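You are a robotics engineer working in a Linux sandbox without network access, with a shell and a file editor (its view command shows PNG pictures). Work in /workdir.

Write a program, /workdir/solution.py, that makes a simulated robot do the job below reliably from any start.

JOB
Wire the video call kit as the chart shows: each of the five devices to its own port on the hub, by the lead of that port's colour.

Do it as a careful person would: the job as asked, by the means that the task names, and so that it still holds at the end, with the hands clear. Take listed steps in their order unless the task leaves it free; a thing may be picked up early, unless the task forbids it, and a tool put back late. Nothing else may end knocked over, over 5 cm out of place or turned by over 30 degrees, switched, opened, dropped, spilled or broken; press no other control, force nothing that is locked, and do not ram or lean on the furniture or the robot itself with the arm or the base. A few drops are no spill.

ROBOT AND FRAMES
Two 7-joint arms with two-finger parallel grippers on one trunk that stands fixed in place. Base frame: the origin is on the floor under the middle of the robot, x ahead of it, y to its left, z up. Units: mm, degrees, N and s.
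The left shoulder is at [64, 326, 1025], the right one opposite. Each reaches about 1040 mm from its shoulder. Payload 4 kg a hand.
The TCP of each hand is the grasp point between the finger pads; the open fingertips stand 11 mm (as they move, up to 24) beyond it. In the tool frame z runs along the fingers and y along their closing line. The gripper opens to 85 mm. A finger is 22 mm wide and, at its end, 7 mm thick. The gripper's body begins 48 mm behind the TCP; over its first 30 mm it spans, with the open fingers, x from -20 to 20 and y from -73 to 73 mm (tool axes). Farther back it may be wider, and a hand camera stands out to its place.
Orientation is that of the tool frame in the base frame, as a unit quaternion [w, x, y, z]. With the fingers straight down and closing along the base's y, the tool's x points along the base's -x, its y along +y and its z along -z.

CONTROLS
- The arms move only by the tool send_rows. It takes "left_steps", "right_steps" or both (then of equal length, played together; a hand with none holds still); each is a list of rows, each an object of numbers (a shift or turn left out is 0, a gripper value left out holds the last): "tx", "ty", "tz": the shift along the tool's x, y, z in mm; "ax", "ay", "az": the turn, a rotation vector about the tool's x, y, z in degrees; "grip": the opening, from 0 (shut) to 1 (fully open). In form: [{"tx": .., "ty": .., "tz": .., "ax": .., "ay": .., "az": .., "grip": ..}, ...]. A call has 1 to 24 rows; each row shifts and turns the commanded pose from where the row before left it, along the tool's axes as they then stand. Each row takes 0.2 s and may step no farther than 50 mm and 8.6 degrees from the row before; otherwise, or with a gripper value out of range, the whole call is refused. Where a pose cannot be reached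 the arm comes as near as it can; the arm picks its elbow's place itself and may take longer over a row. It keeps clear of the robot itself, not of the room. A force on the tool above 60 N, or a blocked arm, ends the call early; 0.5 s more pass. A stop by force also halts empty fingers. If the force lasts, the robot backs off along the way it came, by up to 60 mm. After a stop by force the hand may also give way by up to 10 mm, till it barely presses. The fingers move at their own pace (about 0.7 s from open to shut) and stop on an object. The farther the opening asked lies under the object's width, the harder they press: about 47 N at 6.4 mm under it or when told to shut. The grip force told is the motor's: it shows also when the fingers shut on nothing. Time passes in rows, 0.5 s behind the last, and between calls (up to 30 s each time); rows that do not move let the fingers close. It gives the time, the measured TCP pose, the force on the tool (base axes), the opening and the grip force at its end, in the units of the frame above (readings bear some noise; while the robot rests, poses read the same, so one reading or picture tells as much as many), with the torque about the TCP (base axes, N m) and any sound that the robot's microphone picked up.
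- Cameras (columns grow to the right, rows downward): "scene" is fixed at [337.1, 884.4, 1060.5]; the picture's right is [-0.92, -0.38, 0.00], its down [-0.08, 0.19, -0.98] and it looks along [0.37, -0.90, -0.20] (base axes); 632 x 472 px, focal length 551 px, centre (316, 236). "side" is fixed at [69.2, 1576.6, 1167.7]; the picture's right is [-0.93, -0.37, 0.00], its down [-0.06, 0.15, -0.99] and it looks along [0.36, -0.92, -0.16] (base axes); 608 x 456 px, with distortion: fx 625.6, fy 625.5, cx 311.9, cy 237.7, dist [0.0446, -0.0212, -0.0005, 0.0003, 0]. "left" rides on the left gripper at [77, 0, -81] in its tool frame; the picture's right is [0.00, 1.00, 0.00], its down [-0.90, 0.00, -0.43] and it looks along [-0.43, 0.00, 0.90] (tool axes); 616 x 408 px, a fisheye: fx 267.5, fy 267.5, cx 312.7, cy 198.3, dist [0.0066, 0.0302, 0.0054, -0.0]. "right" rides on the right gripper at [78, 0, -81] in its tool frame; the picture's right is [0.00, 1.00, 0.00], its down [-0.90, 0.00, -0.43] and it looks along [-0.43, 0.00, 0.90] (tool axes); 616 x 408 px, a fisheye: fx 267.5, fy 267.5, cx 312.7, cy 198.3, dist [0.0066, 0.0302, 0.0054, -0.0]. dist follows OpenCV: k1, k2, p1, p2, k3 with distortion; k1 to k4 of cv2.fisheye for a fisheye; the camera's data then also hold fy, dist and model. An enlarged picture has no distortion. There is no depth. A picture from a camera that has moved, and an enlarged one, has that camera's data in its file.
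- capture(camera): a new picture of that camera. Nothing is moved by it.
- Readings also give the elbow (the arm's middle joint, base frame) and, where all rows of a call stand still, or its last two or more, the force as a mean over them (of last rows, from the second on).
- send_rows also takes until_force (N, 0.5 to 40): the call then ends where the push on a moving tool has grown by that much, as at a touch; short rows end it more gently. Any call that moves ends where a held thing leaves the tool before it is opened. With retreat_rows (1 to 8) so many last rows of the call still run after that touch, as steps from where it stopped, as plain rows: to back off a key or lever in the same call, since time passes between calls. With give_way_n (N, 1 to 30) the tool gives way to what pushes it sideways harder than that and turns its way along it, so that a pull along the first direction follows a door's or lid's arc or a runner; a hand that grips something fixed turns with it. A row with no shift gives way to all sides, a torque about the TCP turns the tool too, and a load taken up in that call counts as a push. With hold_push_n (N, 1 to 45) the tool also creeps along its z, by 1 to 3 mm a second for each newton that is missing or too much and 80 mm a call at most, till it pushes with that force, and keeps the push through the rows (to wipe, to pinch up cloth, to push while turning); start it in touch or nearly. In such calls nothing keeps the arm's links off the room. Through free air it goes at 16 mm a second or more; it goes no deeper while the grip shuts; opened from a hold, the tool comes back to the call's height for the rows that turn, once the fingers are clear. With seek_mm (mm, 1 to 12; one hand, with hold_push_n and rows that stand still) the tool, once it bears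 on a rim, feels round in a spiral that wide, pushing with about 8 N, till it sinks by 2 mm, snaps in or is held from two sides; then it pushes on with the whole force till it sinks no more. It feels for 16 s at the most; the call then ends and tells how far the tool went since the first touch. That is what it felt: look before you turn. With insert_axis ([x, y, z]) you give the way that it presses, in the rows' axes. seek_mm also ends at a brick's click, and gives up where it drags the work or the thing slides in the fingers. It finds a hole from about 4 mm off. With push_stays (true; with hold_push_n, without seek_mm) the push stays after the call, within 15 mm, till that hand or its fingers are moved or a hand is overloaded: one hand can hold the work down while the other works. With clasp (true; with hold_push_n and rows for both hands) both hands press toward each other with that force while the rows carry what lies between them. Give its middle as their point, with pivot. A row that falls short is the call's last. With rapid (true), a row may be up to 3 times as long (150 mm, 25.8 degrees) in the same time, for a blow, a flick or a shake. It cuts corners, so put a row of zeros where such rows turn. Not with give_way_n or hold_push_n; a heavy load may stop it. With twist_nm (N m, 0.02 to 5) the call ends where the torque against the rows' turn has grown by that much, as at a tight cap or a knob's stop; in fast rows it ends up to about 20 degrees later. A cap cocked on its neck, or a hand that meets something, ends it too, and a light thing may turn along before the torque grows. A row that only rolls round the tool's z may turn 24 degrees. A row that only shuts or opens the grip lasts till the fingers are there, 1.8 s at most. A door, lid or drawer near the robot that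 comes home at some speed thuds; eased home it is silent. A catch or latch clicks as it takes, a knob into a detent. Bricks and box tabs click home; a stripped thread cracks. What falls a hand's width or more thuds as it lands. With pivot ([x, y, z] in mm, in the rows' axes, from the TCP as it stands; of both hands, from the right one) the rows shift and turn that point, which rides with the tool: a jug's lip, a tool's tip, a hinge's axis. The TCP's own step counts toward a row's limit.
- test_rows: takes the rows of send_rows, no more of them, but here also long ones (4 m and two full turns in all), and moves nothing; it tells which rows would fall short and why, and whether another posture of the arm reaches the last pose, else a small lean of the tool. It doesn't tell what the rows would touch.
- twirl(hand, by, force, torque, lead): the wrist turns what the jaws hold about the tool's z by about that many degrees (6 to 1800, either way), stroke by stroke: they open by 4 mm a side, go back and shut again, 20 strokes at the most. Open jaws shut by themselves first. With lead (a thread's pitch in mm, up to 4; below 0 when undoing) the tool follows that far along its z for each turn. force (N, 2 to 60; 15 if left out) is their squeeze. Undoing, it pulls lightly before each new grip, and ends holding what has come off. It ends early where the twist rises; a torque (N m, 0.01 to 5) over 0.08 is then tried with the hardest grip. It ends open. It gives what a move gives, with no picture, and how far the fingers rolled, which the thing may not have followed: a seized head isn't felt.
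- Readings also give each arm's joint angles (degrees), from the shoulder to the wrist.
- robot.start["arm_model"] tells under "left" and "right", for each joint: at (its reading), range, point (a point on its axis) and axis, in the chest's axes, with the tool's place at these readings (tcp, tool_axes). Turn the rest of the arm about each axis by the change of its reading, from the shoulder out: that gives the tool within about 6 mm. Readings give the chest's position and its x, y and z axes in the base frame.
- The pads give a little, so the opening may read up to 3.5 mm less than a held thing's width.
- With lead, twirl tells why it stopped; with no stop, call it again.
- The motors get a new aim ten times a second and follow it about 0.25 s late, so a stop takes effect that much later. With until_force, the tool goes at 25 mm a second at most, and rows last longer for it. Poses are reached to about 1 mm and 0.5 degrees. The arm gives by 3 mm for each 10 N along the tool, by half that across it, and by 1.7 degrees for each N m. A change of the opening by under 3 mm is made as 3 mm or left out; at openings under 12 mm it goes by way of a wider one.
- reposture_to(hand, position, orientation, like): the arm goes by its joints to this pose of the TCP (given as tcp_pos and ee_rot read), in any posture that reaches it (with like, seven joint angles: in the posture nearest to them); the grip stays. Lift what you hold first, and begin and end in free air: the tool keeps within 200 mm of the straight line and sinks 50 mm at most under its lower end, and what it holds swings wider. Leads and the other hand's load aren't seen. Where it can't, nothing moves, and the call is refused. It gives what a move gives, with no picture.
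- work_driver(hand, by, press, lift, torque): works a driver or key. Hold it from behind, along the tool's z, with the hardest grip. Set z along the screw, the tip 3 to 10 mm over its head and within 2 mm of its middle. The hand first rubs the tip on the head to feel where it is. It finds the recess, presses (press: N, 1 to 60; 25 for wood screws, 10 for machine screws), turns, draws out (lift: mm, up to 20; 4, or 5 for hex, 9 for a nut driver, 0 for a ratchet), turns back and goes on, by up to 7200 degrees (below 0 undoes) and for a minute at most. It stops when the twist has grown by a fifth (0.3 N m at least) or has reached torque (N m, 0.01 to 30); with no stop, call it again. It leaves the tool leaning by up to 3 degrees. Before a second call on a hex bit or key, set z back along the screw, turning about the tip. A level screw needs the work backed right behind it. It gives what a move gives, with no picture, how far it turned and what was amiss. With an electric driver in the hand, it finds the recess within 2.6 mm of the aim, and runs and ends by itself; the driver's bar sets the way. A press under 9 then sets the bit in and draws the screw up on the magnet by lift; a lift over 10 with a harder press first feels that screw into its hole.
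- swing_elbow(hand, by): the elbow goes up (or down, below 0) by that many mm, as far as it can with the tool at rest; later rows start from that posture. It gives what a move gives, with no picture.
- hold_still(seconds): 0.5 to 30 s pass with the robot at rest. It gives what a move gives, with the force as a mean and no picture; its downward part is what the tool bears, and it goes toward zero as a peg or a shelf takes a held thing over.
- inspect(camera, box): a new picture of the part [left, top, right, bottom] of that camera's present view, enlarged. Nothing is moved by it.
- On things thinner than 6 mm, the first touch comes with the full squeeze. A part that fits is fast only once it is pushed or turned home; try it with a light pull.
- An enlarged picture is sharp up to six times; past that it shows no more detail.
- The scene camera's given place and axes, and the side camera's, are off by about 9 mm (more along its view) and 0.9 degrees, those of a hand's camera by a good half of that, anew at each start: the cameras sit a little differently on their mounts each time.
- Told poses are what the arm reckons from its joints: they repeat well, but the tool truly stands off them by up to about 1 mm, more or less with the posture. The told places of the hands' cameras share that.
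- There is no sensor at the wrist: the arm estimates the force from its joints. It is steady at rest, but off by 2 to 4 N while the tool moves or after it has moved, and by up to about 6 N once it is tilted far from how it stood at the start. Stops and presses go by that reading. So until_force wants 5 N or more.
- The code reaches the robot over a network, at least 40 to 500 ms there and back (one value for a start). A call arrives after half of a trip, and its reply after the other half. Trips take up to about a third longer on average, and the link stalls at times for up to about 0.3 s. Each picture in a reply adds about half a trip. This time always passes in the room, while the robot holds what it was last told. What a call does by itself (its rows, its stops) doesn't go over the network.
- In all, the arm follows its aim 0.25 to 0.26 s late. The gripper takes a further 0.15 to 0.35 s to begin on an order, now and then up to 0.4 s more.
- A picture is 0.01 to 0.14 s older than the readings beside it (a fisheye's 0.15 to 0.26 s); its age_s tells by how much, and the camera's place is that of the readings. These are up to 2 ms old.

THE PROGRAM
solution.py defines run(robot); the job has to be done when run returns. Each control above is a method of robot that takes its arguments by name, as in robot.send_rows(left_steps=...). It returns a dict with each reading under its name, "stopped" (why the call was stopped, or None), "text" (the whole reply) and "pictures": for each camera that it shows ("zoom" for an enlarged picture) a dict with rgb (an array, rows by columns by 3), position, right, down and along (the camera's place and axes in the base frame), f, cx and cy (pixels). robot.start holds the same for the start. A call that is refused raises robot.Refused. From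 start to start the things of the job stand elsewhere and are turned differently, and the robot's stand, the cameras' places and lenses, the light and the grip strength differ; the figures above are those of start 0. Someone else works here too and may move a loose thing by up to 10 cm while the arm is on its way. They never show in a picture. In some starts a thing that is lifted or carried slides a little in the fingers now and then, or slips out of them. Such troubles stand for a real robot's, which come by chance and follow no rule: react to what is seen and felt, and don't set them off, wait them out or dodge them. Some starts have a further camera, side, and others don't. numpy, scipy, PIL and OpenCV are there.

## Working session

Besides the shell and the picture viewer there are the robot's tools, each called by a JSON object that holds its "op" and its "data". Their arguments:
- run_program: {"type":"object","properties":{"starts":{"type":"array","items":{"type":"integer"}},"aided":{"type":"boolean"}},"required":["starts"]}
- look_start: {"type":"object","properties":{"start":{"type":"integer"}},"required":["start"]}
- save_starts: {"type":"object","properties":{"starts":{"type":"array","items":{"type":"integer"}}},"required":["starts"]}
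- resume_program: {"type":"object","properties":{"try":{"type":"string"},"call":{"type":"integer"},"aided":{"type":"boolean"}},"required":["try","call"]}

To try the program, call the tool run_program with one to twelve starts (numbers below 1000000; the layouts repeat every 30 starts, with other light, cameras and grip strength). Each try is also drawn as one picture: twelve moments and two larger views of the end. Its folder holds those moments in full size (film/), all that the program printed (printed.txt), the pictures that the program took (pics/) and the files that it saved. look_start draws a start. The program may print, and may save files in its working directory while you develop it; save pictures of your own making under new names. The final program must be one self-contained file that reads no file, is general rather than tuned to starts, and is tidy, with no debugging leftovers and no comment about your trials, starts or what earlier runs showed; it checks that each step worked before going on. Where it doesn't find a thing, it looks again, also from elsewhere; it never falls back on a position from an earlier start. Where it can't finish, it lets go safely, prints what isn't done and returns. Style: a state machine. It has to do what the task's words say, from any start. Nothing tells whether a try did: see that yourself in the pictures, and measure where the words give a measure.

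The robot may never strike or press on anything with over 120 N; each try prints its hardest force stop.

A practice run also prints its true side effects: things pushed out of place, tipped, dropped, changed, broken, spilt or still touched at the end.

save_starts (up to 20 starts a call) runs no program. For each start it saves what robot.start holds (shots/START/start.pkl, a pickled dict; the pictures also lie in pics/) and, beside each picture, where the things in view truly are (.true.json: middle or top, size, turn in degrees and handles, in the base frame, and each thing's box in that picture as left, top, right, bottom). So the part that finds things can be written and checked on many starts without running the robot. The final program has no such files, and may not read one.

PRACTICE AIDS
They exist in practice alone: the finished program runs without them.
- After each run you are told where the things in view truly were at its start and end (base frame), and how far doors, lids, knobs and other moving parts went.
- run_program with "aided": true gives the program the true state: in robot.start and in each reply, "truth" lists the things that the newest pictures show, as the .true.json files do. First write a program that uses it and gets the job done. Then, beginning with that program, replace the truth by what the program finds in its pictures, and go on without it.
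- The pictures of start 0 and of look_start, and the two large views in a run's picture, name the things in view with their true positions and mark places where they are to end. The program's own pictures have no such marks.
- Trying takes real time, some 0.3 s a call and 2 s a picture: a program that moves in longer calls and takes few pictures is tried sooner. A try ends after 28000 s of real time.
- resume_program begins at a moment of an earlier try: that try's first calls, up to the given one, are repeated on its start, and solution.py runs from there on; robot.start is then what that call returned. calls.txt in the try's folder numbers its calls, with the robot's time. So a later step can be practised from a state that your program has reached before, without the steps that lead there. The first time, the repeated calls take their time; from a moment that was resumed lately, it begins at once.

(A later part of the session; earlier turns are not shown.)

```bash
cd /workdir && cat src/p4_plan.py
```

```text
# ---------------------------------------------------------------- grips and clear spots

Grip = namedtuple("Grip", "position axes opening held cost")
BLOCKED = 30.0      # the cost from which on a grip is likely to catch another cord
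ARCH = 150.0        # how far a wired cord bows out beyond its plugs


def in_gripper(points, opening, margin):
    """Which of these points of the tool frame lie within the outline of the hand and its camera."""
    x, y, z = points.T
    depths = [-200, -100, -80, -64, -40, -17, 11, TIP]
    half = opening / 2
    thick = np.interp(z, depths, [45, 45, 38, 20, 20, 19, 14, 11])
    wide = np.interp(z, depths, [45, 50, 62, 62 + half / 3, half + 42, half + 30, half + 14, half + 7.5])
    hand = (np.abs(x) < thick + margin) & (np.abs(y) < wide + margin) & (z < TIP)
    return hand | ((x > 0) & (x < 102 + margin) & (np.abs(y) < 25 + margin) & (z < -56 + margin))


def lowest_tip(position, axes, opening):
    return (position + grid([-11, 11], [-1, 1], [TIP]) * [1, opening / 2 + 7.5, 1] @ axes.T)[:, 2].min()


def squared(held):
    """The held plug as the closing pads leave it: midway between them and in line with them."""
    nose = unit(held.axes[:, 0] * [1, 0, 1])
    swing = Rotation.from_rotvec(np.cross(held.axes[:, 0], nose)).as_matrix()
    return Plug(held.shape, held.position * [1, 0, 1], swing @ held.axes)


class Scene:
    """The kit and the loose plugs, with the pictures that show the cords."""

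    def __init__(self, kit, views, plugs):
        self.kit, self.views, self.plugs = kit, views, plugs

    def fronts(self, place):
        """Points on the kit's fronts, and on the plugs in them, near this place."""
        kit = self.kit
        ys = np.arange(kit.ports[0].place[1] - 75, kit.ports[-1].place[1] + 60, 8)
        feet = np.array([kit.spot(0, y) for y in ys if abs(y - place[1]) < 220]).reshape(-1, 3)
        points = [feet + height * Z for height in np.arange(6, KIT_HEIGHT, 6)] + [feet - 7 * kit.inward]
        return np.concatenate(points + [self.body(port.plug) for port in kit.ports
                                        if port.plug and np.linalg.norm(port.plug.position - place) > 10])

    @staticmethod
    def body(plug):
        size = [1, plug.shape.width, plug.shape.height]
        return plug.at(grid(np.arange(-20, 21, 5), [-0.5, 0.5], [-0.3, 0.5]) * size)

    def cords(self, plug):
        """Points on other leads near this plug: those that lie on the table, and raised ones."""
        views = [view for view in self.views if view.sees(plug.position)]
        colours = [colour for colour in COLOURS if colour != plug.colour]
        nose = plug.at(grid([BODY / 2 - 1, BODY / 2 + plug.shape.nose + 2], [-8, 8], [-6, 6]))

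        def on_leads(points):
            found = covered(views, points, [colour for colour in colours if colour != "white"])
            pale = np.flatnonzero(covered(views, points, ["white"])) if "white" in colours else []
            if len(pale):    # bare metal looks much like the white lead
                found[pale] |= ~np.any([v.within(v.silhouette(nose), points[pale]) for v in views], 0)
            return found

        level = self.kit.table + CORD / 2
        around = grid(np.arange(-30, 21, 2), np.arange(-40, 41, 2), [0]) @ turn(plug.yaw * Z).T
        low = around + [*plug.position[:2], level]
        high = np.concatenate([low + height * Z for height in range(6, 50, 6)])
        high = high[on_leads(high)]
        if len(high):
            eye = views[0].position
            high = high[~on_leads(eye + (high - eye) * ((level - eye[2]) / (high[:, 2:] - eye[2])))]
        return low[on_leads(low)], high

    def grips(self, plug):
        """The ways to take a plug or cord by its sides without striking anything, the best first."""
        shape = plug.shape
        solids = np.concatenate([self.fronts(plug.position)] + [
            self.body(other) for other in self.plugs if np.linalg.norm(other.position - plug.position) > 10])
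        solids = solids[np.linalg.norm(solids - plug.position, axis=1) < 190]
        low, high = self.cords(plug)
        floor = max(self.kit.table, plug.position[2] - shape.height / 2 - (6 if shape.kind == "cord" else 3))
        low = low[low[:, 2] > floor - 8]
        grips = []
        for cost, axes, back, opening in stances(plug):
            position = plug.at(-back * X) - TIP * axes[:, 2]
            position += axes[:, 2] * (floor - lowest_tip(position, axes, opening)) / axes[2, 2]
            if in_gripper((solids - position) @ axes, opening, 2.5).any():
                continue
            x, y, _ = np.abs((low - position) @ axes).T
            pinched = (x < 13) & (y < opening / 2 - 1) & (y > shape.width / 2 + 1)
            trodden = (x < 13) & (y < opening / 2 + 9)
            cost += 2 * pinched.sum() + (2 if shape.kind == "cord" else 0.15) * trodden.sum()
            raised = (high - position) @ axes
            raised = np.abs(raised[in_gripper(raised, opening, 1)])
            cost += 0.1 * len(raised) + 2 * (raised[:, 1] < opening / 2).sum()
            grips.append(Grip(position, axes, opening, squared(plug.held(position, axes)), cost))
        return sorted(grips, key=lambda grip: grip.cost)

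    def clutter(self, spot, colour):
        """The share of the table round this spot that isn't seen bare, this lead apart."""
        points = spot + grid(np.arange(-40, 41, 4), np.arange(-52, 53, 4), [0])
        seen = np.array([view.sees(points, 2) for view in self.views])
        bare = np.array([sum(view.sample(view.maps[name], points[None])[0] for name in ("table", colour))
                         for view in self.views]) > 0.5
        near = np.exp(-0.5 * (np.linalg.norm(points - spot, axis=1) / 30) ** 2)
        return 1 - float(np.average((bare & seen).sum(0) / np.maximum(seen.sum(0), 1), weights=near))

    def clear_spots(self, colour, ys, goal):
        """Spots along the middle of the free table with their costs, the best first."""
        spots = [(abs(y - goal) / 40 + abs(gap - 120) / 20, self.kit.spot(gap, y))
                 for gap, y in product((85, 105, 125, 145), ys)]
        return sorted(((cost + 100 * self.clutter(spot, colour), spot) for cost, spot in spots),
                      key=lambda entry: entry[0])

    def pinches(self, colour):
        """Pieces of this lead's cord that lie by themselves on the table."""
        kit = self.kit
        ys = np.arange(kit.ports[0].place[1] - 150, kit.ports[-1].place[1] + 200, 3)
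        points = kit.spot(0, 0, CORD / 2) + grid(np.arange(-215, -10, 3), ys, [0]) @ kit.axes.T
        tried, pieces = [], []
        for point in points[covered(self.views, points, [colour])]:
            if all(np.linalg.norm(point - other) > 18 for other in tried):
                tried.append(point)
                pieces.append(cord_at(self.views, colour, point))
        return [piece for piece in pieces if piece]

    def cover(self, colour, usable):
        """How likely this lead, once wired, leaves another with no plug free to be taken."""
        first, second = (port.place[1] for port in self.kit.pair(colour))
        arch = np.array([self.kit.spot(BODY + RELIEF + ARCH * np.sin(a),
                                       (first + second + np.cos(a) * (first - second)) / 2)
                         for a in np.linspace(0, np.pi, 40)])
        risk = 0.0
        for other in set(COLOURS) - {colour}:
            gaps = [np.linalg.norm(arch - plug.position, axis=1).min()
                    for plug in usable if plug.colour == other]
            risk += np.exp(-0.5 * (max(gaps) / 50) ** 2) if gaps else 0
        return risk


def stances(plug):
    """How the hand may stand to a plug or cord: cost, axes, how far back on it, and opening."""
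    if plug.shape.kind == "cord":
        for yaw, lean in product((0, 180), (0, 7, -7)):
            yield abs(lean) / 2, tool_axes(plug.yaw + yaw, 0, lean), 0, 16
        return
    square = plug.shape.kind != "round"
    roll = np.clip(np.degrees(np.arcsin(plug.axes[2, 1])), -20, 20) * square
    for tilt, lean, back, (spare, twist) in product((15, 8, 25, 33), (0, 7, -7, 14, -14), (2, 6, 10),
                                                    ((12, 0), (5, 0), (12, 15), (12, -15))):
        cost = ((tilt - 13) ** 2 / 35 + (back - 2) ** 2 / 12 + 3 * (spare < 12) + abs(twist) / 3
                + (lean / 7) ** 2 * (4 if square else 1))
        yield cost, tool_axes(plug.yaw + twist, tilt + plug.pitch, lean + roll), back, plug.shape.width + spare


# ---------------------------------------------------------------- routes
# A route is a list of legs, each a list of tool poses, from a grip on. The last leg ends in touch.

def placing(held, position, axes):
    """The tool's pose that puts the held thing at this pose."""
    tool = axes @ held.axes.T
    return position - tool @ held.position, tool


def before(kit, place, held, standoff):
    """The tool's pose that holds the plug straight before this place, so far off."""
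    if held.shape.kind == "round":
        side = unit(np.cross(-Z, held.axes[:, 0]))
        held = Plug(held.shape, held.position, np.array([held.axes[:, 0], side, np.cross(held.axes[:, 0], side)]).T)
    return placing(held, place - (standoff + BODY / 2 + held.shape.nose) * kit.inward, kit.axes)


def standoff(held):
    """From how far off the camera sees the port's frame clear of the held plug's body."""
    tilt = np.degrees(np.arcsin(held.axes[2, 0]))
    return max(32, 20 * np.tan(np.radians(min(tilt + 43, 77))) - held.shape.nose)


def drawn_back(position, axes, distance=90):
    return position - distance * axes[:, 2], axes


def lifted(grip):
    return drawn_back(grip.position, grip.axes)


def approaches(kit, grip):
    """Ways down to a grip: a pose in free air, one to look from the side, and one above it."""
    above, axes = drawn_back(grip.position, grip.axes, 110)
    outward = axes[:, 1] * -np.sign(axes[:, 1] @ kit.inward)
    for height, way in product((100, 60), (110, -110, 60, -60)):
        aside = above + 45 * Z + way * outward
        if way > 0 or kit.gap(aside) > 70:
            yield [(aside + height * Z, axes), (aside, axes), (above, axes)]


def to_port(kit, port, landing, grip):
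    """With a landing, the whole lead is lifted clear of the others and its free plug laid there."""
    position, axes = before(kit, port.place, grip.held, standoff(grip.held))
    arrival = [(position - 15 * kit.inward + 50 * Z, axes), (position, axes)]
    push = [before(kit, port.place, grip.held, -30)]
    if landing is None:
        return [[lifted(grip), *arrival], push]
    upright = kit.axes @ tool_axes(0, 70)
    touch = landing + (kit.cord(port.colour) + 50) * Z + 25 * kit.inward - upright @ grip.held.position
    top = touch + 60 * Z
    onward = unit((arrival[0][0] - touch) * [1, 1, 0])
    return [[lifted(grip), (np.array([top[0], grip.position[1], top[2]]), upright)],
            [(top, upright), (touch, upright), (touch + 110 * (onward - Z), upright), *arrival], push]


def to_spot(spot, yaw, roll, grip):
    """Lay the plug on the table; rolled over far enough, it topples onto its broad side."""
    height = grip.held.shape.height / 2 + 8 * (roll != 0)
    position, axes = placing(grip.held, spot + height * Z, turn(yaw * Z) @ turn(roll * X))
    return [[lifted(grip), (position + 85 * Z, axes), (position + 20 * Z, axes)], [(position - 10 * Z, axes)]]


def by_cord(spot, ahead, length, grip):
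    """Draw a plug to the spot by its cord, which is held so far from it; it lies that way ahead."""
    along = grip.axes @ grip.held.axes[:, 0]
    axes = turn(wrap(heading(ahead) - heading(along)) * Z) @ grip.axes
    position = spot - (length + 10) * ahead - axes @ grip.held.position
    height = min(length + 45, 110) * Z
    return [[(grip.position + height, grip.axes), (position + 60 * ahead + height, axes),
             (position + 25 * Z, axes)], [(position - 4 * Z, axes)]]


def first_reachable(arm, grips, route, wrists=None):
    """The first of these grips that the arm can carry through, with the wrist's way; or None."""
    tried = set()
    for grip in grips:
        if grip.axes.tobytes() not in tried:
            tried.add(grip.axes.tobytes())
            poses = [(grip.position, grip.axes), *sum(route(grip), [])]
            poses.append(drawn_back(*poses[-1], 70))
            for flipped in wrists or (arm.side < 0, arm.side > 0):
                if arm.can_follow(poses, flipped):
                    return grip, flipped
    return None


# ---------------------------------------------------------------- choosing the next move

Plan = namedtuple("Plan", "cost kind arm flipped plug grip route port")


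def count_near(plug, others):
    return sum(other.colour == plug.colour and np.linalg.norm(other.position - plug.position) < 12
               for other in others)


class Planner:
    """Lists the moves that are possible: wiring a plug, or making one fit to be wired."""

    def __init__(self, scene, arms, barred=(), tried=()):
        self.scene, self.kit, self.arms, self.barred, self.tried = scene, scene.kit, arms, barred, tried
        self.grips = {plug: [] if count_near(plug, barred) else scene.grips(plug) for plug in scene.plugs}
        self.usable = [plug for plug, grips in self.grips.items() if grips and grips[0].cost < BLOCKED]

    def plans(self, failures):
        found = []
        for colour in COLOURS:
            free = [port for port in self.kit.pair(colour) if not port.wired]
            lead = [plug for plug in self.scene.plugs if plug.colour == colour]
            if not free:
                continue
            plans = [plan for port in free for plan in self.wirings(lead, port)]
            free = [port for port in free if not port.plug]
            if free and (failures[colour, "wire"] > 1 or not any(plan.grip.cost < BLOCKED / 2 for plan in plans)):
                plans += self.moves(lead, free, failures[colour, "move"])
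                if lead or len(free) == 2:
                    plans += self.pulls(lead, free)
                if len(free) == 1:
                    mate = self.kit.mate(free[0])
                    bother = 25 if any(plug.shape.kind == "on side" for plug in lead) else 45
                    plans += self.replugs(mate, [(cost + bother, route) for cost, route in self.relays(mate)])
            urgency = 30 * self.scene.cover(colour, self.usable) if len(free) == 2 else -30
            for plan in plans:
                setbacks = failures[colour, plan.kind] + count_near(plan.plug, self.tried)
                found.append(plan._replace(cost=plan.cost + urgency + 8 * setbacks))
        return sorted(found, key=lambda plan: plan.cost)

    def best(self, kind, plug, grips, routes, port=None):
        """For each arm, the plan by the first of these routes (cost, route) that it can follow."""
        for arm in self.arms:
            for cost, route in routes:
                way = first_reachable(arm, grips, route)
                if way:
                    strain = 6 * ramp(arm.spare_reach(*route(way[0])[-1][-1]), 150, 30)
                    yield Plan(cost + way[0].cost + strain, kind, arm, way[1], plug, way[0], route, port)
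                    break

    def serves(self, spot, port):
        """Whether one arm reaches both this spot and the port."""
        return any(arm.spare_reach(port.place, tool_axes(0, 25)) > 40
                   and arm.spare_reach(spot + TIP * Z, tool_axes(0, 0)) > 70 for arm in self.arms)

    def relays(self, port):
        """Routes to this port that first lay the lead's other plug on a clear spot, with their costs."""
        mate = self.kit.mate(port)
        here, there = port.place[1], mate.place[1]
        ys = here + np.sign(there - here) * np.arange(60, self.kit.cord(port.colour) - 100, 25)
        return [(cost + 10, partial(to_port, self.kit, port, spot))
                for cost, spot in self.scene.clear_spots(port.colour, ys, there) if self.serves(spot, mate)][:12]

    def replugs(self, port, routes):
        """Ways to draw the plug out of this port and put it in again."""
        grips = [] if count_near(port.plug, self.barred) else self.scene.grips(port.plug)
        return self.best("replug", port.plug, grips, routes, port)

    def wirings(self, lead, port):
        direct = partial(to_port, self.kit, port, None)
        if port.plug:
            yield from self.replugs(port, [(-30, direct)])
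            return
        anchored = self.kit.mate(port).plug is not None
        relays = [] if anchored else self.relays(port)
        for plug in lead:
            if plug.shape.kind != "on side":
                routes = [(0, direct)] if anchored else [
                    (self.grips[other][0].cost, direct) for other in lead if self.can_stay(other, plug, port)]
                yield from self.best("wire", plug, self.grips[plug], routes + relays, port)

    def can_stay(self, other, plug, port):
        """Whether the other plug can lie where it is meanwhile, and the cord ends without a loop."""
        kit, mate = self.kit, self.kit.mate(port)
        on_left = (plug.position - other.position) @ plug.axes[:, 1] > 0
        return (other is not plug and other in self.usable and on_left == (port.place[1] > mate.place[1])
                and np.linalg.norm(other.position - port.place) < kit.cord(port.colour) - 90
                and np.linalg.norm((other.position - port.place + 50 * kit.inward)[:2]) > 60
                and any(first_reachable(arm, self.grips[other], partial(to_port, kit, mate, None))
                        for arm in self.arms))

    def better_spots(self, free, y):
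        """Clear spots about y for a loose plug of this lead, toward its ports and within its cord."""
        kit, colour = self.kit, free[0].colour
        goal = np.mean([port.place[1] for port in free])
        spots = self.scene.clear_spots(colour, y + np.arange(-200, 201, 25), goal)
        if len(free) == 1:
            spots = [(cost + 15 * (not self.serves(spot, free[0])), spot) for cost, spot in spots
                     if np.linalg.norm(spot - kit.mate(free[0]).place) < kit.cord(colour) - 80]
        return sorted(spots, key=lambda entry: entry[0])

    def layings(self, plug, held, free, attempt):
        """Routes that lay this plug on a clear spot, broad side down, with their costs.

        A plug that is turned out of line with its cord springs back instead of toppling.
        """
        rolls = [0] if held.shape.kind != "on side" else [52, -52] if attempt % 2 else [-52, 52]
        routes = []
        for (cost, spot), yaw, roll in product(self.better_spots(free, plug.position[1])[:8],
                                               range(-90, 91, 30), rolls):
            position, axes = placing(held, spot + 8 * Z, turn(yaw * Z) @ turn(roll * X))
            if not in_gripper((self.scene.fronts(spot) - position) @ axes, 35, 10).any():
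                cost += abs(wrap(yaw - plug.yaw)) / (4 if roll else 15) + 10 * (roll != rolls[0])
                routes.append((cost, partial(to_spot, spot, yaw, roll)))
        return sorted(routes, key=lambda entry: entry[0])[:20]

    def moves(self, lead, free, attempt):
        for plug in lead:
            if plug in self.usable:
                grips = self.grips[plug][:30]
                routes = self.layings(plug, grips[0].held, free, attempt)
                yield from self.best("move", plug, grips, [(cost + 25, route) for cost, route in routes])

    def pulls(self, lead, free):
        """Ways to draw a plug that can't be taken, or wasn't found, into the open by its cord."""
        kit, colour = self.kit, free[0].colour
        anchor = kit.mate(free[0]).place if len(free) == 1 else None
        pieces = []
        for piece in self.scene.pinches(colour):
            way = min((plug.position - piece.position for plug in lead), key=np.linalg.norm,
                      default=100 * piece.axes[:, 0])
            if np.linalg.norm(way) > 40 and not count_near(piece, [*self.barred, *self.tried]):
                pieces.append((np.linalg.norm(way), piece, np.sign(way @ piece.axes[:, 0])))
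        count = 0
        for length, piece, sense in sorted(pieces, key=lambda entry: entry[0]):
            piece = piece.nudged(np.array([0, 0, 0, 0, 0, 180 * (sense < 0)]))
            grips = [grip for grip in self.scene.grips(piece) if grip.cost < BLOCKED / 2]
            if not grips:
                continue
            routes = []
            for cost, spot in self.better_spots(free, piece.position[1])[:8]:
                side = piece.axes[1, 0] if anchor is None else spot[1] - anchor[1]
                ahead = np.sign(side) * kit.axes[:, 1]
                routes.append((cost + 25 + length / 15, partial(by_cord, spot, ahead, length)))
            yield from self.best("pull", piece, grips, routes)
            count += 1
            if count == 3:
                return
```

```bash
cd /workdir && cat src/p5_job.py
```

```text
# ---------------------------------------------------------------- the job

class State(Enum):
    FIND_KIT = auto()
    CALIBRATE = auto()
    SURVEY = auto()
    CHOOSE = auto()
    LOOK = auto()
    GRASP = auto()
    UNPLUG = auto()
    CARRY = auto()
    AIM = auto()
    ENTER = auto()
    PRESS = auto()
    BACK_OFF = auto()
    RELEASE = auto()
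    SET_DOWN = auto()
    LET_GO = auto()
    FINISH = auto()
    DONE = auto()


TRAVEL_HEIGHT = 1040.0
MOST_MOVES, MOST_FAULTS = 60, 6
GIVE = 0.4       # by which the hand yields, unseen by its readings, at a light touch
SEARCH = [(0, 0, 0), (0, 0, 0), (0, 2.5, 4), (0, -2.5, -4), (2, 0, -6), (-2, 0, 6)]   # left, up, roll


class Job:
    """Each state is a method that does one step, checks it, and returns the next state."""

    def __init__(self, robot):
        self.arms = [Arm(robot, name, robot.start) for name in ("left", "right")]
        self.sightings, self.kit, self.bare = [], None, {}
        self.scene, self.plan = None, None
        self.barred, self.tried = [], []    # what can't be taken in this scene; what was ever tried
        self.target, self.held, self.hole = None, None, None
        self.moves, self.tries, self.searches, self.faults, self.failures = 0, 0, 0, 0, Counter()

    def run(self, state=State.FIND_KIT):
        while state is not State.DONE:
            log("==", state.name); tag(state.name)  #DEV
            try:
                state = getattr(self, state.name.lower())()
            except Exception as error:
                import traceback; log("FAULT", traceback.format_exc())  #DEV
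                print(f"The step {state.name} broke off: {error!r}")
                state = self.after_fault(state)

    def after_fault(self, state):
        """Put down what is held and look again; after several faults, stop."""
        self.faults += 1
        if state is State.FINISH:
            return State.DONE
        if self.held and state is not State.LET_GO:
            return State.LET_GO
        return State.SURVEY if self.kit and self.faults < MOST_FAULTS else State.FINISH

    # ---- getting about

    def rise(self, arm):
        """Get clear of the table and the kit, as a move by the joints may sag."""
        if arm.aim[0][2] < TRAVEL_HEIGHT - 60:
            clear, axes = drawn_back(*arm.aim)
            arm.move((clear, axes), (np.array([min(clear[0], 600), clear[1], TRAVEL_HEIGHT]), axes))
        for _ in range(3):
            if arm.aim[0][2] < TRAVEL_HEIGHT - 60:
                arm.swing_up(TRAVEL_HEIGHT)

    def park(self, arm):
        position = np.array([450.0, 480 * arm.side, TRAVEL_HEIGHT])
        if np.linalg.norm(arm.aim[0] - position) > 20:
            self.rise(arm)
            arm.jump(position, tool_axes(0, 15), arm.side < 0) or arm.jump(position, tool_axes(0, 15))

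    def take_turn(self, arm):
        """Only one arm is over the table at a time."""
        self.park(next(other for other in self.arms if other is not arm))

    def look_at(self, arm, points):
        """A picture of these points, with its colours told apart."""
        view = arm.look(points)
        return view and paint(view, self.bare[arm])

    # ---- the kit

    def sight(self, arm, target, half, axes, distance, pitch=0.0):
        self.take_turn(arm)
        if arm.jump(arm.facing(target, axes, distance, pitch), axes, arm.side < 0):
            told = arm.zoom(target + grid([0], [-half, 0, half], [-45, 45]))
            self.sightings += find_frames(arm, told, target) if told else []

    def find_kit(self):
        """Look along the table for the ten ports, and again from elsewhere while one is missing."""
        self.park(self.arms[1])
        passes = [(700, 30, 0), (700, 45, 120), (780, 15, 0), (620, 30, 120), (780, 45, 60)]
        for x, tilt, offset in passes:
            for y in np.arange(640, -600, -220) - offset:
                target = self.kit.spot(0, y, PORT_HEIGHT) if self.kit else np.array([x, y, 780.0])
                self.sight(self.arms[int(y < 60)], target, 150, tool_axes(0, tilt), 350)
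            if len(self.sightings) > 3:
                self.kit = Kit(self.arms, self.sightings)
                if self.kit.complete:
                    return State.CALIBRATE
        self.kit = None
        return State.FINISH

    def calibrate(self):
        """See the hub from many sides, and the fingers, to learn how each camera sits."""
        ys = np.array([port.place[1] for port in self.kit.ports])
        pads = []
        for arm in self.arms[::-1]:
            hub = self.kit.spot(0, np.median(ys) + 20 * arm.side, PORT_HEIGHT)
            for yaw, tilt, lean, distance, pitch in ((0, 30, 0, 520, 0), (0, 10, -30, 280, 0),
                                                     (-40, 30, 0, 280, 0), (40, 30, 0, 280, 0),
                                                     (0, 15, 20, 280, 0), (0, 20, 0, 210, 15)):
                axes = tool_axes(yaw, tilt, lean * arm.side)
                self.sight(arm, hub, min(115, 0.35 * distance), axes, distance, pitch)
            self.rise(arm)
            arm.grip(FULL_OPENING)
            if arm.jump(self.kit.spot(150, hub[1] + 300 * arm.side, 260), tool_axes(), arm.side < 0):
                position, axes = arm.pose
                pads.append((arm, arm.pose, arm.opening,
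                             arm.zoom(position + grid([11], [-58, 58], [-40, 35]) @ axes.T)))
            arm.grip(40)
        Kit(self.arms, self.sightings)
        self.kit = Kit(self.arms, self.sightings, [mark for pad in pads for mark in find_pads(*pad)])
        dump("kit", dict(ports=[(p.colour, p.place) for p in self.kit.ports], axes=self.kit.axes))  #DEV
        return State.SURVEY if self.kit.complete else State.FINISH

    # ---- choosing

    def survey(self):
        """Picture the table from above and find the loose plugs."""
        kit, views = self.kit, []
        first, last = kit.ports[0].place[1], kit.ports[-1].place[1]
        stops = list(enumerate(np.linspace(first + 15, last + 60, 4)))
        if np.linalg.norm(self.arms[0].aim[0][:2] - [450, 480]) > 20:
            stops.reverse()
        for number, y in stops:
            arm, axes = self.arms[int(y < 0)], tool_axes(0, 5)
            self.take_turn(arm)
            self.rise(arm)
            eye = kit.spot(195 - 70 * ((number + self.searches) % 2), y + 25 * (self.searches % 3), 360)
            position = eye - arm.camera(np.zeros(3), axes).position
            if not any(arm.jump(position - nearer * X, axes) for nearer in (0, 35, 70)):
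                continue
            for side in (-1, 1):
                view = arm.look(np.array([kit.spot(gap, y + side * way)
                                          for gap, way in product((-15, 125, 265), (-15, 290))]))
                bare = table_colour(view, kit.spot(0, y) + grid(np.arange(-210, -15, 7), np.arange(-300, 300, 7), [0]))
                if bare is not None:
                    self.bare[arm] = bare
                if arm in self.bare:
                    views.append(paint(view, self.bare[arm]))
        low, high = kit.spot(260, first - 200)[:2], kit.spot(0, last + 260)[:2]
        self.check_seats(views)
        plugs = []
        for colour in COLOURS:
            seated = [port.plug for port in kit.pair(colour) if port.plug]
            if len(seated) < 2:
                found = find_plugs(views, colour, low, high, kit.table, seated)
                plugs += [plug for plug in found if kit.gap(plug.position) > 0][:2 - len(seated)]
        for plug in plugs: log("plug", plug.colour, plug.shape.kind, plug.position, "yaw %.0f pitch %.0f score %.2f" % (plug.yaw, plug.pitch, plug.score))  #DEV
        dump("scene", dict(plugs=[(tuple(p.shape), p.position, p.axes, p.score) for p in plugs], wired=[p.wired for p in kit.ports]))  #DEV
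        self.scene, self.barred = Scene(kit, views, plugs), []
        return State.CHOOSE

    def check_seats(self, views):
        """A port stays wired while its plug is seen home, unless one was heard to come loose."""
        wired = [port for port in self.kit.ports if port.wired]
        for port in self.kit.ports:
            seeing = [view for view in views if view.sees(self.kit.seat(port).position, 15)]
            if seeing:
                port.plug = plug_in(self.kit, port, seeing)
                port.wired &= port.plug is not None and self.kit.gap(port.plug.position) < BODY / 2 + 4
        if any([arm.heard("pop") for arm in self.arms]) and all(port.wired for port in wired):
            for port in self.kit.pair(self.plan.plug.colour):
                port.wired = False
        for port in self.kit.ports: (port in wired) != port.wired and log("UNWIRED", port.colour, port.place[1], port.plug and port.plug.position)  #DEV

    def choose(self):
        if all(port.wired for port in self.kit.ports) or self.moves >= MOST_MOVES:
            return State.FINISH
        if max(arm.readings["time"] for arm in self.arms) > 4500: return State.FINISH  #DEV
        options = Planner(self.scene, list(self.bare), self.barred, self.tried).plans(self.failures)
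        for p in options[:4]: log("plan", p.kind, p.arm.name[0], p.plug.colour, p.plug.shape.kind, p.plug.position[:2].round(), "->", p.port and round(p.port.place[1]), [np.round(a[:2]) if np.ndim(a) else round(a) for a in p.route.args if isinstance(a, (np.ndarray, int, float))], "grip %.1f" % p.grip.cost, "cost %.1f" % p.cost)  #DEV
        if not options:
            self.searches += 1
            return State.SURVEY if self.searches < 3 else State.FINISH
        self.plan, self.target = options[0], options[0].plug
        self.moves += 1
        return State.LOOK

    def give_up(self):
        """Count this move as failed, so that the planner turns to others in time."""
        self.failures[self.plan.plug.colour, self.plan.kind] += 1
        self.tried.append(self.target)
        self.held = None
        return State.SURVEY

    # ---- taking a plug

    def look(self):
        """Look closely at the chosen plug from two places, and plan the grip anew."""
        _, _, arm, flipped, plug, grip, route, _ = self.plan
        self.take_turn(arm)
        self.rise(arm)
        way_in = next((poses for poses in approaches(self.kit, grip) if arm.can_follow(poses, flipped)), None)
        if way_in is None or not arm.jump(*way_in[0], flipped):
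            log("barred", "no way in")  #DEV
            self.barred.append(plug)
            return State.CHOOSE
        if self.plan.kind == "replug":
            return State.GRASP if arm.move(way_in[-1], opening=grip.opening) else self.give_up()
        views = [arm.move(pose, opening=grip.opening)
                 and self.look_at(arm, plug.position + grid([-55, 55], [-55, 55], [0])) for pose in way_in[1:]]
        seen = self.close_look(plug, views) if all(views) else None
        if seen is None:
            return self.give_up()
        if seen.shape != plug.shape:
            self.scene.plugs[self.scene.plugs.index(plug)] = seen
            return State.CHOOSE
        way = first_reachable(arm, Scene(self.kit, views, self.scene.plugs).grips(seen), route, [flipped])
        if way is None or way[0].cost > BLOCKED + 15 * self.failures[plug.colour, "pull"] + 30 * self.searches:
            log("barred", way and way[0].cost)  #DEV
            self.barred.append(plug)
            return State.CHOOSE
        self.plan = self.plan._replace(plug=seen, grip=way[0])
        log("grip", way[0].opening, way[0].held.position, "tilt %.0f lean %.0f" % tuple(np.degrees(np.arcsin(way[0].held.axes[2, :2]))), "cost %.1f" % way[0].cost)  #DEV
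        return State.GRASP

    def close_look(self, plug, views):
        """The plug or piece of cord as these close pictures show it; None if it isn't there."""
        if plug.shape.kind == "cord":
            seen = cord_over(views, plug.colour, plug.position)
            log('cord', seen and seen.position)  #DEV
            return seen and seen.nudged(np.array([0, 0, 0, 0, 0, 180 * (seen.axes[:, 0] @ plug.axes[:, 0] < 0)]))
        fits = [Plug(shape, plug.position, plug.axes).fit(views, (10, 10, 6, 10, 10, 20))
                for shape in lying(plug.colour)]
        seen = max(fits, key=likelihood)
        log("close", seen.shape.kind, seen.position, "yaw %.1f pitch %.1f roll %.1f" % (seen.yaw, seen.pitch, np.degrees(np.arcsin(seen.axes[2, 1]))), [np.round(f.scores, 2).tolist() for f in fits])  #DEV
        if seen.score < 0.5:
            return None
        level = self.kit.table + seen.shape.height / 2
        if abs(seen.position[2] - level) < 2.2 and abs(seen.pitch) < 5:
            flat = Plug(seen.shape, np.array([*seen.position[:2], level]), turn(seen.yaw * Z))
            flat = flat.fit(views, (3, 3, 0.05, 0.2, 0.1, 5), (2, 1.5))
            return flat if flat.score > seen.score - 0.15 else seen
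        return seen

    def grasp(self):
        """Feel down to the table, shut the fingers, and check by width and by sight."""
        arm, plug, grip = self.plan.arm, self.plan.plug, self.plan.grip
        down = grip.axes[:, 2]
        arm.move((grip.position - 70 * down, grip.axes), opening=grip.opening)
        arm.move((grip.position - 22 * down, grip.axes), step=15)
        on_table = lowest_tip(grip.position, grip.axes, grip.opening) < self.kit.table + 0.5
        touched = not arm.move((grip.position + 7 * on_table * down, grip.axes), step=2.5, until_force=6)
        short = (grip.position - arm.pose[0]) @ down
        log("touch", touched, "short %.1f" % short)  #DEV
        if short < 6:
            felt = lowest_tip(*arm.pose, grip.opening) - self.kit.table
            if touched and abs(felt) < 2.2 and abs(plug.pitch) < 0.5:
                plug = Plug(plug.shape, plug.position + felt * Z, plug.axes)
            arm.move((arm.aim[0] - touched * down, grip.axes))
            width = arm.grip(0)
            self.held = squared(plug.held(*arm.pose))
            if self.check_grip(width):
                self.tries = 0
                return State.UNPLUG if self.plan.kind == "replug" else State.CARRY
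            arm.grip(grip.opening)
        arm.shift(-60 * down, step=15)
        return self.give_up()

    def check_grip(self, width):
        held = self.held
        log("width", width)  #DEV
        if held.shape.kind == "cord":
            return self.holding() and width < CORD + 1.5
        shape = min(lying(held.colour), key=lambda shape: abs(width - shape.width))
        if not -1.5 < width - shape.width < 1.8:
            return False
        self.held = Plug(shape, held.position + (shape.height - held.shape.height) / 2 * held.axes[:, 2], held.axes)
        seen, _ = self.see_held((5, 3, 0.2, 4, 0.3, 3))
        self.held = seen or self.held
        return seen is not None

    def see_held(self, spread):
        """The plug as seen between the fingers (None if it isn't there), and the picture."""
        arm = self.plan.arm
        position, axes = arm.pose
        expected = self.held.carried(position, axes)
        view = self.look_at(arm, expected.at(grid([-32, 36 + standoff(self.held)], [-20, 20], [-8, 8])))
        view.blind = [view.silhouette(position + grid([-11, 11], side * (arm.opening / 2 + np.array([-0.5, 7])),
                                                      [-14, TIP]) @ axes.T) for side in (-1, 1)]
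        seen = expected.fit([view], spread, (3, 2, 1.5, 1.5))
        slid = expected.fit([view], (6, 3, 4, 6, 15, 4))
        for name, p in (("held", seen), ("wide", slid)): log(name, p.colour, np.round(np.r_[(p.position - expected.position) @ expected.axes, turn_between(expected.axes, p.axes)], 1).tolist(), "tip", ((p.tip - expected.tip) @ expected.axes).round(1), "score %.2f" % p.score, "w", arm.opening)  #DEV
        dump("held", dict(shape=tuple(seen.shape), position=expected.position, axes=expected.axes))  #DEV
        if slid.score > seen.score + 0.1:
            seen = slid
        return seen.held(position, axes) if seen.score > 0.5 else None, view

    def holding(self):
        return self.plan.arm.opening > max(self.held.shape.width - 4, 0.15)

    def unplug(self):
        """Draw the held plug straight out of its port."""
        arm, port = self.plan.arm, self.plan.port
        arm.shift(-(self.held.shape.nose + 32) * self.kit.inward, step=3)
        if not arm.arrived(8):
            return State.RELEASE
        port.wired &= not arm.heard("pop")
        if not self.holding():
            arm.grip(40)
            return self.give_up()
        self.plan = self.plan._replace(grip=self.plan.grip._replace(position=arm.aim[0]))
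        return State.CARRY

    def carry(self):
        """Follow the route up to its last leg, feeling for a cord that catches."""
        plan, arm = self.plan, self.plan.arm
        if self.held.shape != plan.plug.shape:
            return State.SET_DOWN
        for leg in plan.route(plan.grip._replace(held=self.held))[:-1]:
            arrived = arm.move(*leg, step=14, until_force=16)
            if not self.holding():
                log("LOST")  #DEV
                arm.grip(40)
                return self.give_up()
            if not arrived or not arm.arrived(12):
                log("STOPPED", arm.readings["stopped"])  #DEV
                return State.SET_DOWN
            arm.reckon()
        return State.AIM if plan.port else State.LET_GO

    # ---- plugging in

    def nose_at(self, point, rotation=(0, 0, 0)):
        """The tool's pose with the held plug's tip at this point, turned about it from straight."""
        position, axes = before(self.kit, point, self.held, 0)
        swing = turn(self.kit.axes @ rotation)
        return point + swing @ (position - point), swing @ axes

    def tip(self):
        return self.held.carried(*self.plan.arm.pose).tip

    def depth(self):
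        return -self.kit.gap(self.tip())

    def snapped(self):
        self.plan.port.wired = self.plan.arm.heard("snap")
        return self.plan.port.wired

    def aim(self):
        """Find the plug and the hole in one picture; a touch beside the hole tells the tip's distance."""
        arm, port, inward = self.plan.arm, self.plan.port, self.kit.inward
        arm.ease_shoulder()
        arm.move(self.nose_at(port.place - standoff(self.held) * inward), step=10)
        pose = arm.pose
        seen, view = self.see_held((3, 3, 1, 4, 0.3, 3))
        if seen is None:
            return State.SET_DOWN
        hole = find_hole(view, port)
        self.held, self.hole = seen, port.place if hole is None else hole
        beside = self.hole + 7 * self.kit.axes[:, 1]
        arm.move(self.nose_at(beside - 12 * inward), step=10)
        arm.move(self.nose_at(beside + 24 * inward), step=1.5, until_force=7)
        short = self.depth() - GIVE
        arm.shift(-8 * inward, step=4)
        seen = self.held.carried(*pose)
        ray = seen.tip - view.position
        moved = Plug(seen.shape, seen.position - short * ray / (ray @ inward), seen.axes)
        gauged = moved.fit([view], (0.1, 1, 10, 3, 20, 2), (3, 2, 1.5, 1.5), (BODY / 2 + seen.shape.nose) * X)
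        log("gauge", port.colour, "short %.1f" % short, "hole", None if hole is None else np.round(hole - port.place, 2).tolist(), "tip", (gauged.tip - seen.tip).round(1), "turn", turn_between(seen.axes, gauged.axes).round(1), "score %.2f" % gauged.score)  #DEV
        dump("gauged", dict(shape=tuple(seen.shape), position=gauged.position, axes=gauged.axes))  #DEV
        if abs(short) > 10:
            self.tries += 3
            return State.BACK_OFF
        self.held = gauged.held(*pose)
        return State.ENTER

    def enter(self):
        """Bring the nose to the hole till it touches lightly."""
        arm, inward = self.plan.arm, self.kit.inward
        left, up, roll = SEARCH[self.tries]
        self.held = self.held.nudged(np.array([0, 0, 0, roll, 0, 0]))
        arm.settle(self.nose_at(self.hole + self.kit.axes @ [-4, left, up]), step=5)
        arm.heard("snap")
        arm.shift((self.held.shape.nose + 12) * inward, step=1.5, until_force=8)
        log("ENTER", self.held.colour, self.tries, "depth %.1f" % self.depth(), "off", np.round(self.tip() - self.hole, 1)[1:], arm.force)  #DEV
        return State.PRESS if self.depth() > -2 else State.BACK_OFF

    def press(self):
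        """Push harder and harder till the plug snaps home, rocking it and keeping it straight."""
        arm, inward = self.plan.arm, self.kit.inward
        point, straighten, idle = self.tip(), np.zeros(3), arm.force @ inward + 2.5
        for number in range(14):
            if self.snapped():
                return State.RELEASE
            push, depth = idle - arm.force @ inward, self.depth()
            bearable = 15 if depth < 2 else 30 if depth < 5 else min(37 + 6 * self.tries, 48)
            astray = np.linalg.norm(np.cross(self.tip() - self.hole, inward)) > 6
            if (number > 1 and push > bearable) or depth > self.held.shape.nose + 8 or astray or not self.holding():
                break
            point = point + (5 if push < 30 else 2.5) * inward
            rocking = [np.array([5, 0, 0]), np.array([0, 4, 0]), np.array([4, 0, 3])][number % 3] * (number > 0)
            arm.move(*(self.nose_at(point, straighten + share * rocking) for share in (1, 1, -1, -1, 0, 0)), step=8)
            askew = self.kit.axes.T @ arm.pose[1] @ turn_between(arm.pose[1], self.nose_at(point)[1])
            straighten = np.clip(straighten + askew, -6, 6)
            log("PRESS", self.held.colour, number, "depth %.1f" % self.depth(), "off", np.round(self.tip() - self.hole, 1)[1:], "askew", askew, arm.force, arm.sounds)  #DEV
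        return State.BACK_OFF

    def back_off(self):
        """Ease the push, at which a plug may still snap home; else draw it out and try again.

        One that sticks is let go, to be taken anew with a straight grip.
        """
        arm = self.plan.arm
        arm.move(self.nose_at(self.tip() - 2 * self.kit.inward), step=4)
        if self.snapped() or not arm.shift(-(max(self.depth(), 0) + 8) * self.kit.inward, step=4, until_force=32):
            return State.RELEASE
        if arm.heard("pop"):
            arm.shift(-15 * self.kit.inward, step=4)
        if not self.holding():
            return self.give_up()
        self.tries += 1
        return State.AIM if self.tries < len(SEARCH) else State.SET_DOWN

    def release(self):
        """Let go, draw back, and see that the plug sits against the face."""
        arm, port = self.plan.arm, self.plan.port
        arm.move(self.nose_at(self.tip() - 2 * self.kit.inward), step=4)
        arm.grip(self.held.shape.width + 9)
        arm.shift(-60 * arm.aim[1][:, 2], step=12)
        seat = self.kit.seat(port)
        view = self.look_at(arm, seat.at(grid([-35, 25], [-25, 25], [-12, 12])))
        port.plug = plug_in(self.kit, port, [view])
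        port.wired &= port.plug is not None
        log("SEAT", port.colour, port.plug and (np.round(port.plug.position - seat.position, 2).tolist(), "score %.2f" % port.plug.score))  #DEV
        if not port.wired or self.plan.kind == "replug":
            return self.give_up()
        self.held, self.searches = None, 0
        for kind in ("wire", "move", "pull"):
            del self.failures[port.colour, kind]
        return State.SURVEY

    # ---- putting down

    def set_down(self):
        """Take the held plug to a clear spot instead of where it was to go."""
        plan, arm = self.plan, self.plan.arm
        if not self.holding():
            return self.give_up()
        position, axes = arm.aim
        here = Grip(position + (60 if position[2] > self.kit.table + 100 else 0) * axes[:, 2], axes, 0, self.held, 0)
        now = Plug(self.held.shape, self.held.carried(position, axes).position, plan.plug.axes)
        free = [port for port in self.kit.pair(now.colour) if not port.plug or port is plan.port]
        routes = Planner(self.scene, self.arms).layings(now, self.held, free, self.failures[now.colour, "move"])
        for _, route in routes:
            if first_reachable(arm, [here], route, [arm.flipped]):
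                log("lay", route.args)  #DEV
                arm.move(*route(here)[0], step=14, until_force=14)
                break
        return State.LET_GO

    def let_go(self):
        """Feel down till the table bears the plug, open, and draw back."""
        arm = self.plan.arm
        height = self.held.carried(*arm.pose).position[2] - self.kit.table
        arm.shift(-(height + 4) * Z, step=3, until_force=6)
        arm.shift(Z)
        arm.grip(self.held.shape.width + 10)
        arm.shift(-60 * arm.aim[1][:, 2], step=12)
        return self.give_up()

    def finish(self):
        for arm in self.arms:
            self.park(arm)
        if self.kit is None:
            print("Not done: the ten ports were not found, so nothing is wired.")
        for colour in COLOURS if self.kit else ():
            missing = sum(not port.wired for port in self.kit.pair(colour))
            if missing:
                print(f"Not done: {missing} of the {colour} lead's plugs are not in their ports.")
        return State.DONE


def run(robot):
    Job(robot).run()
```

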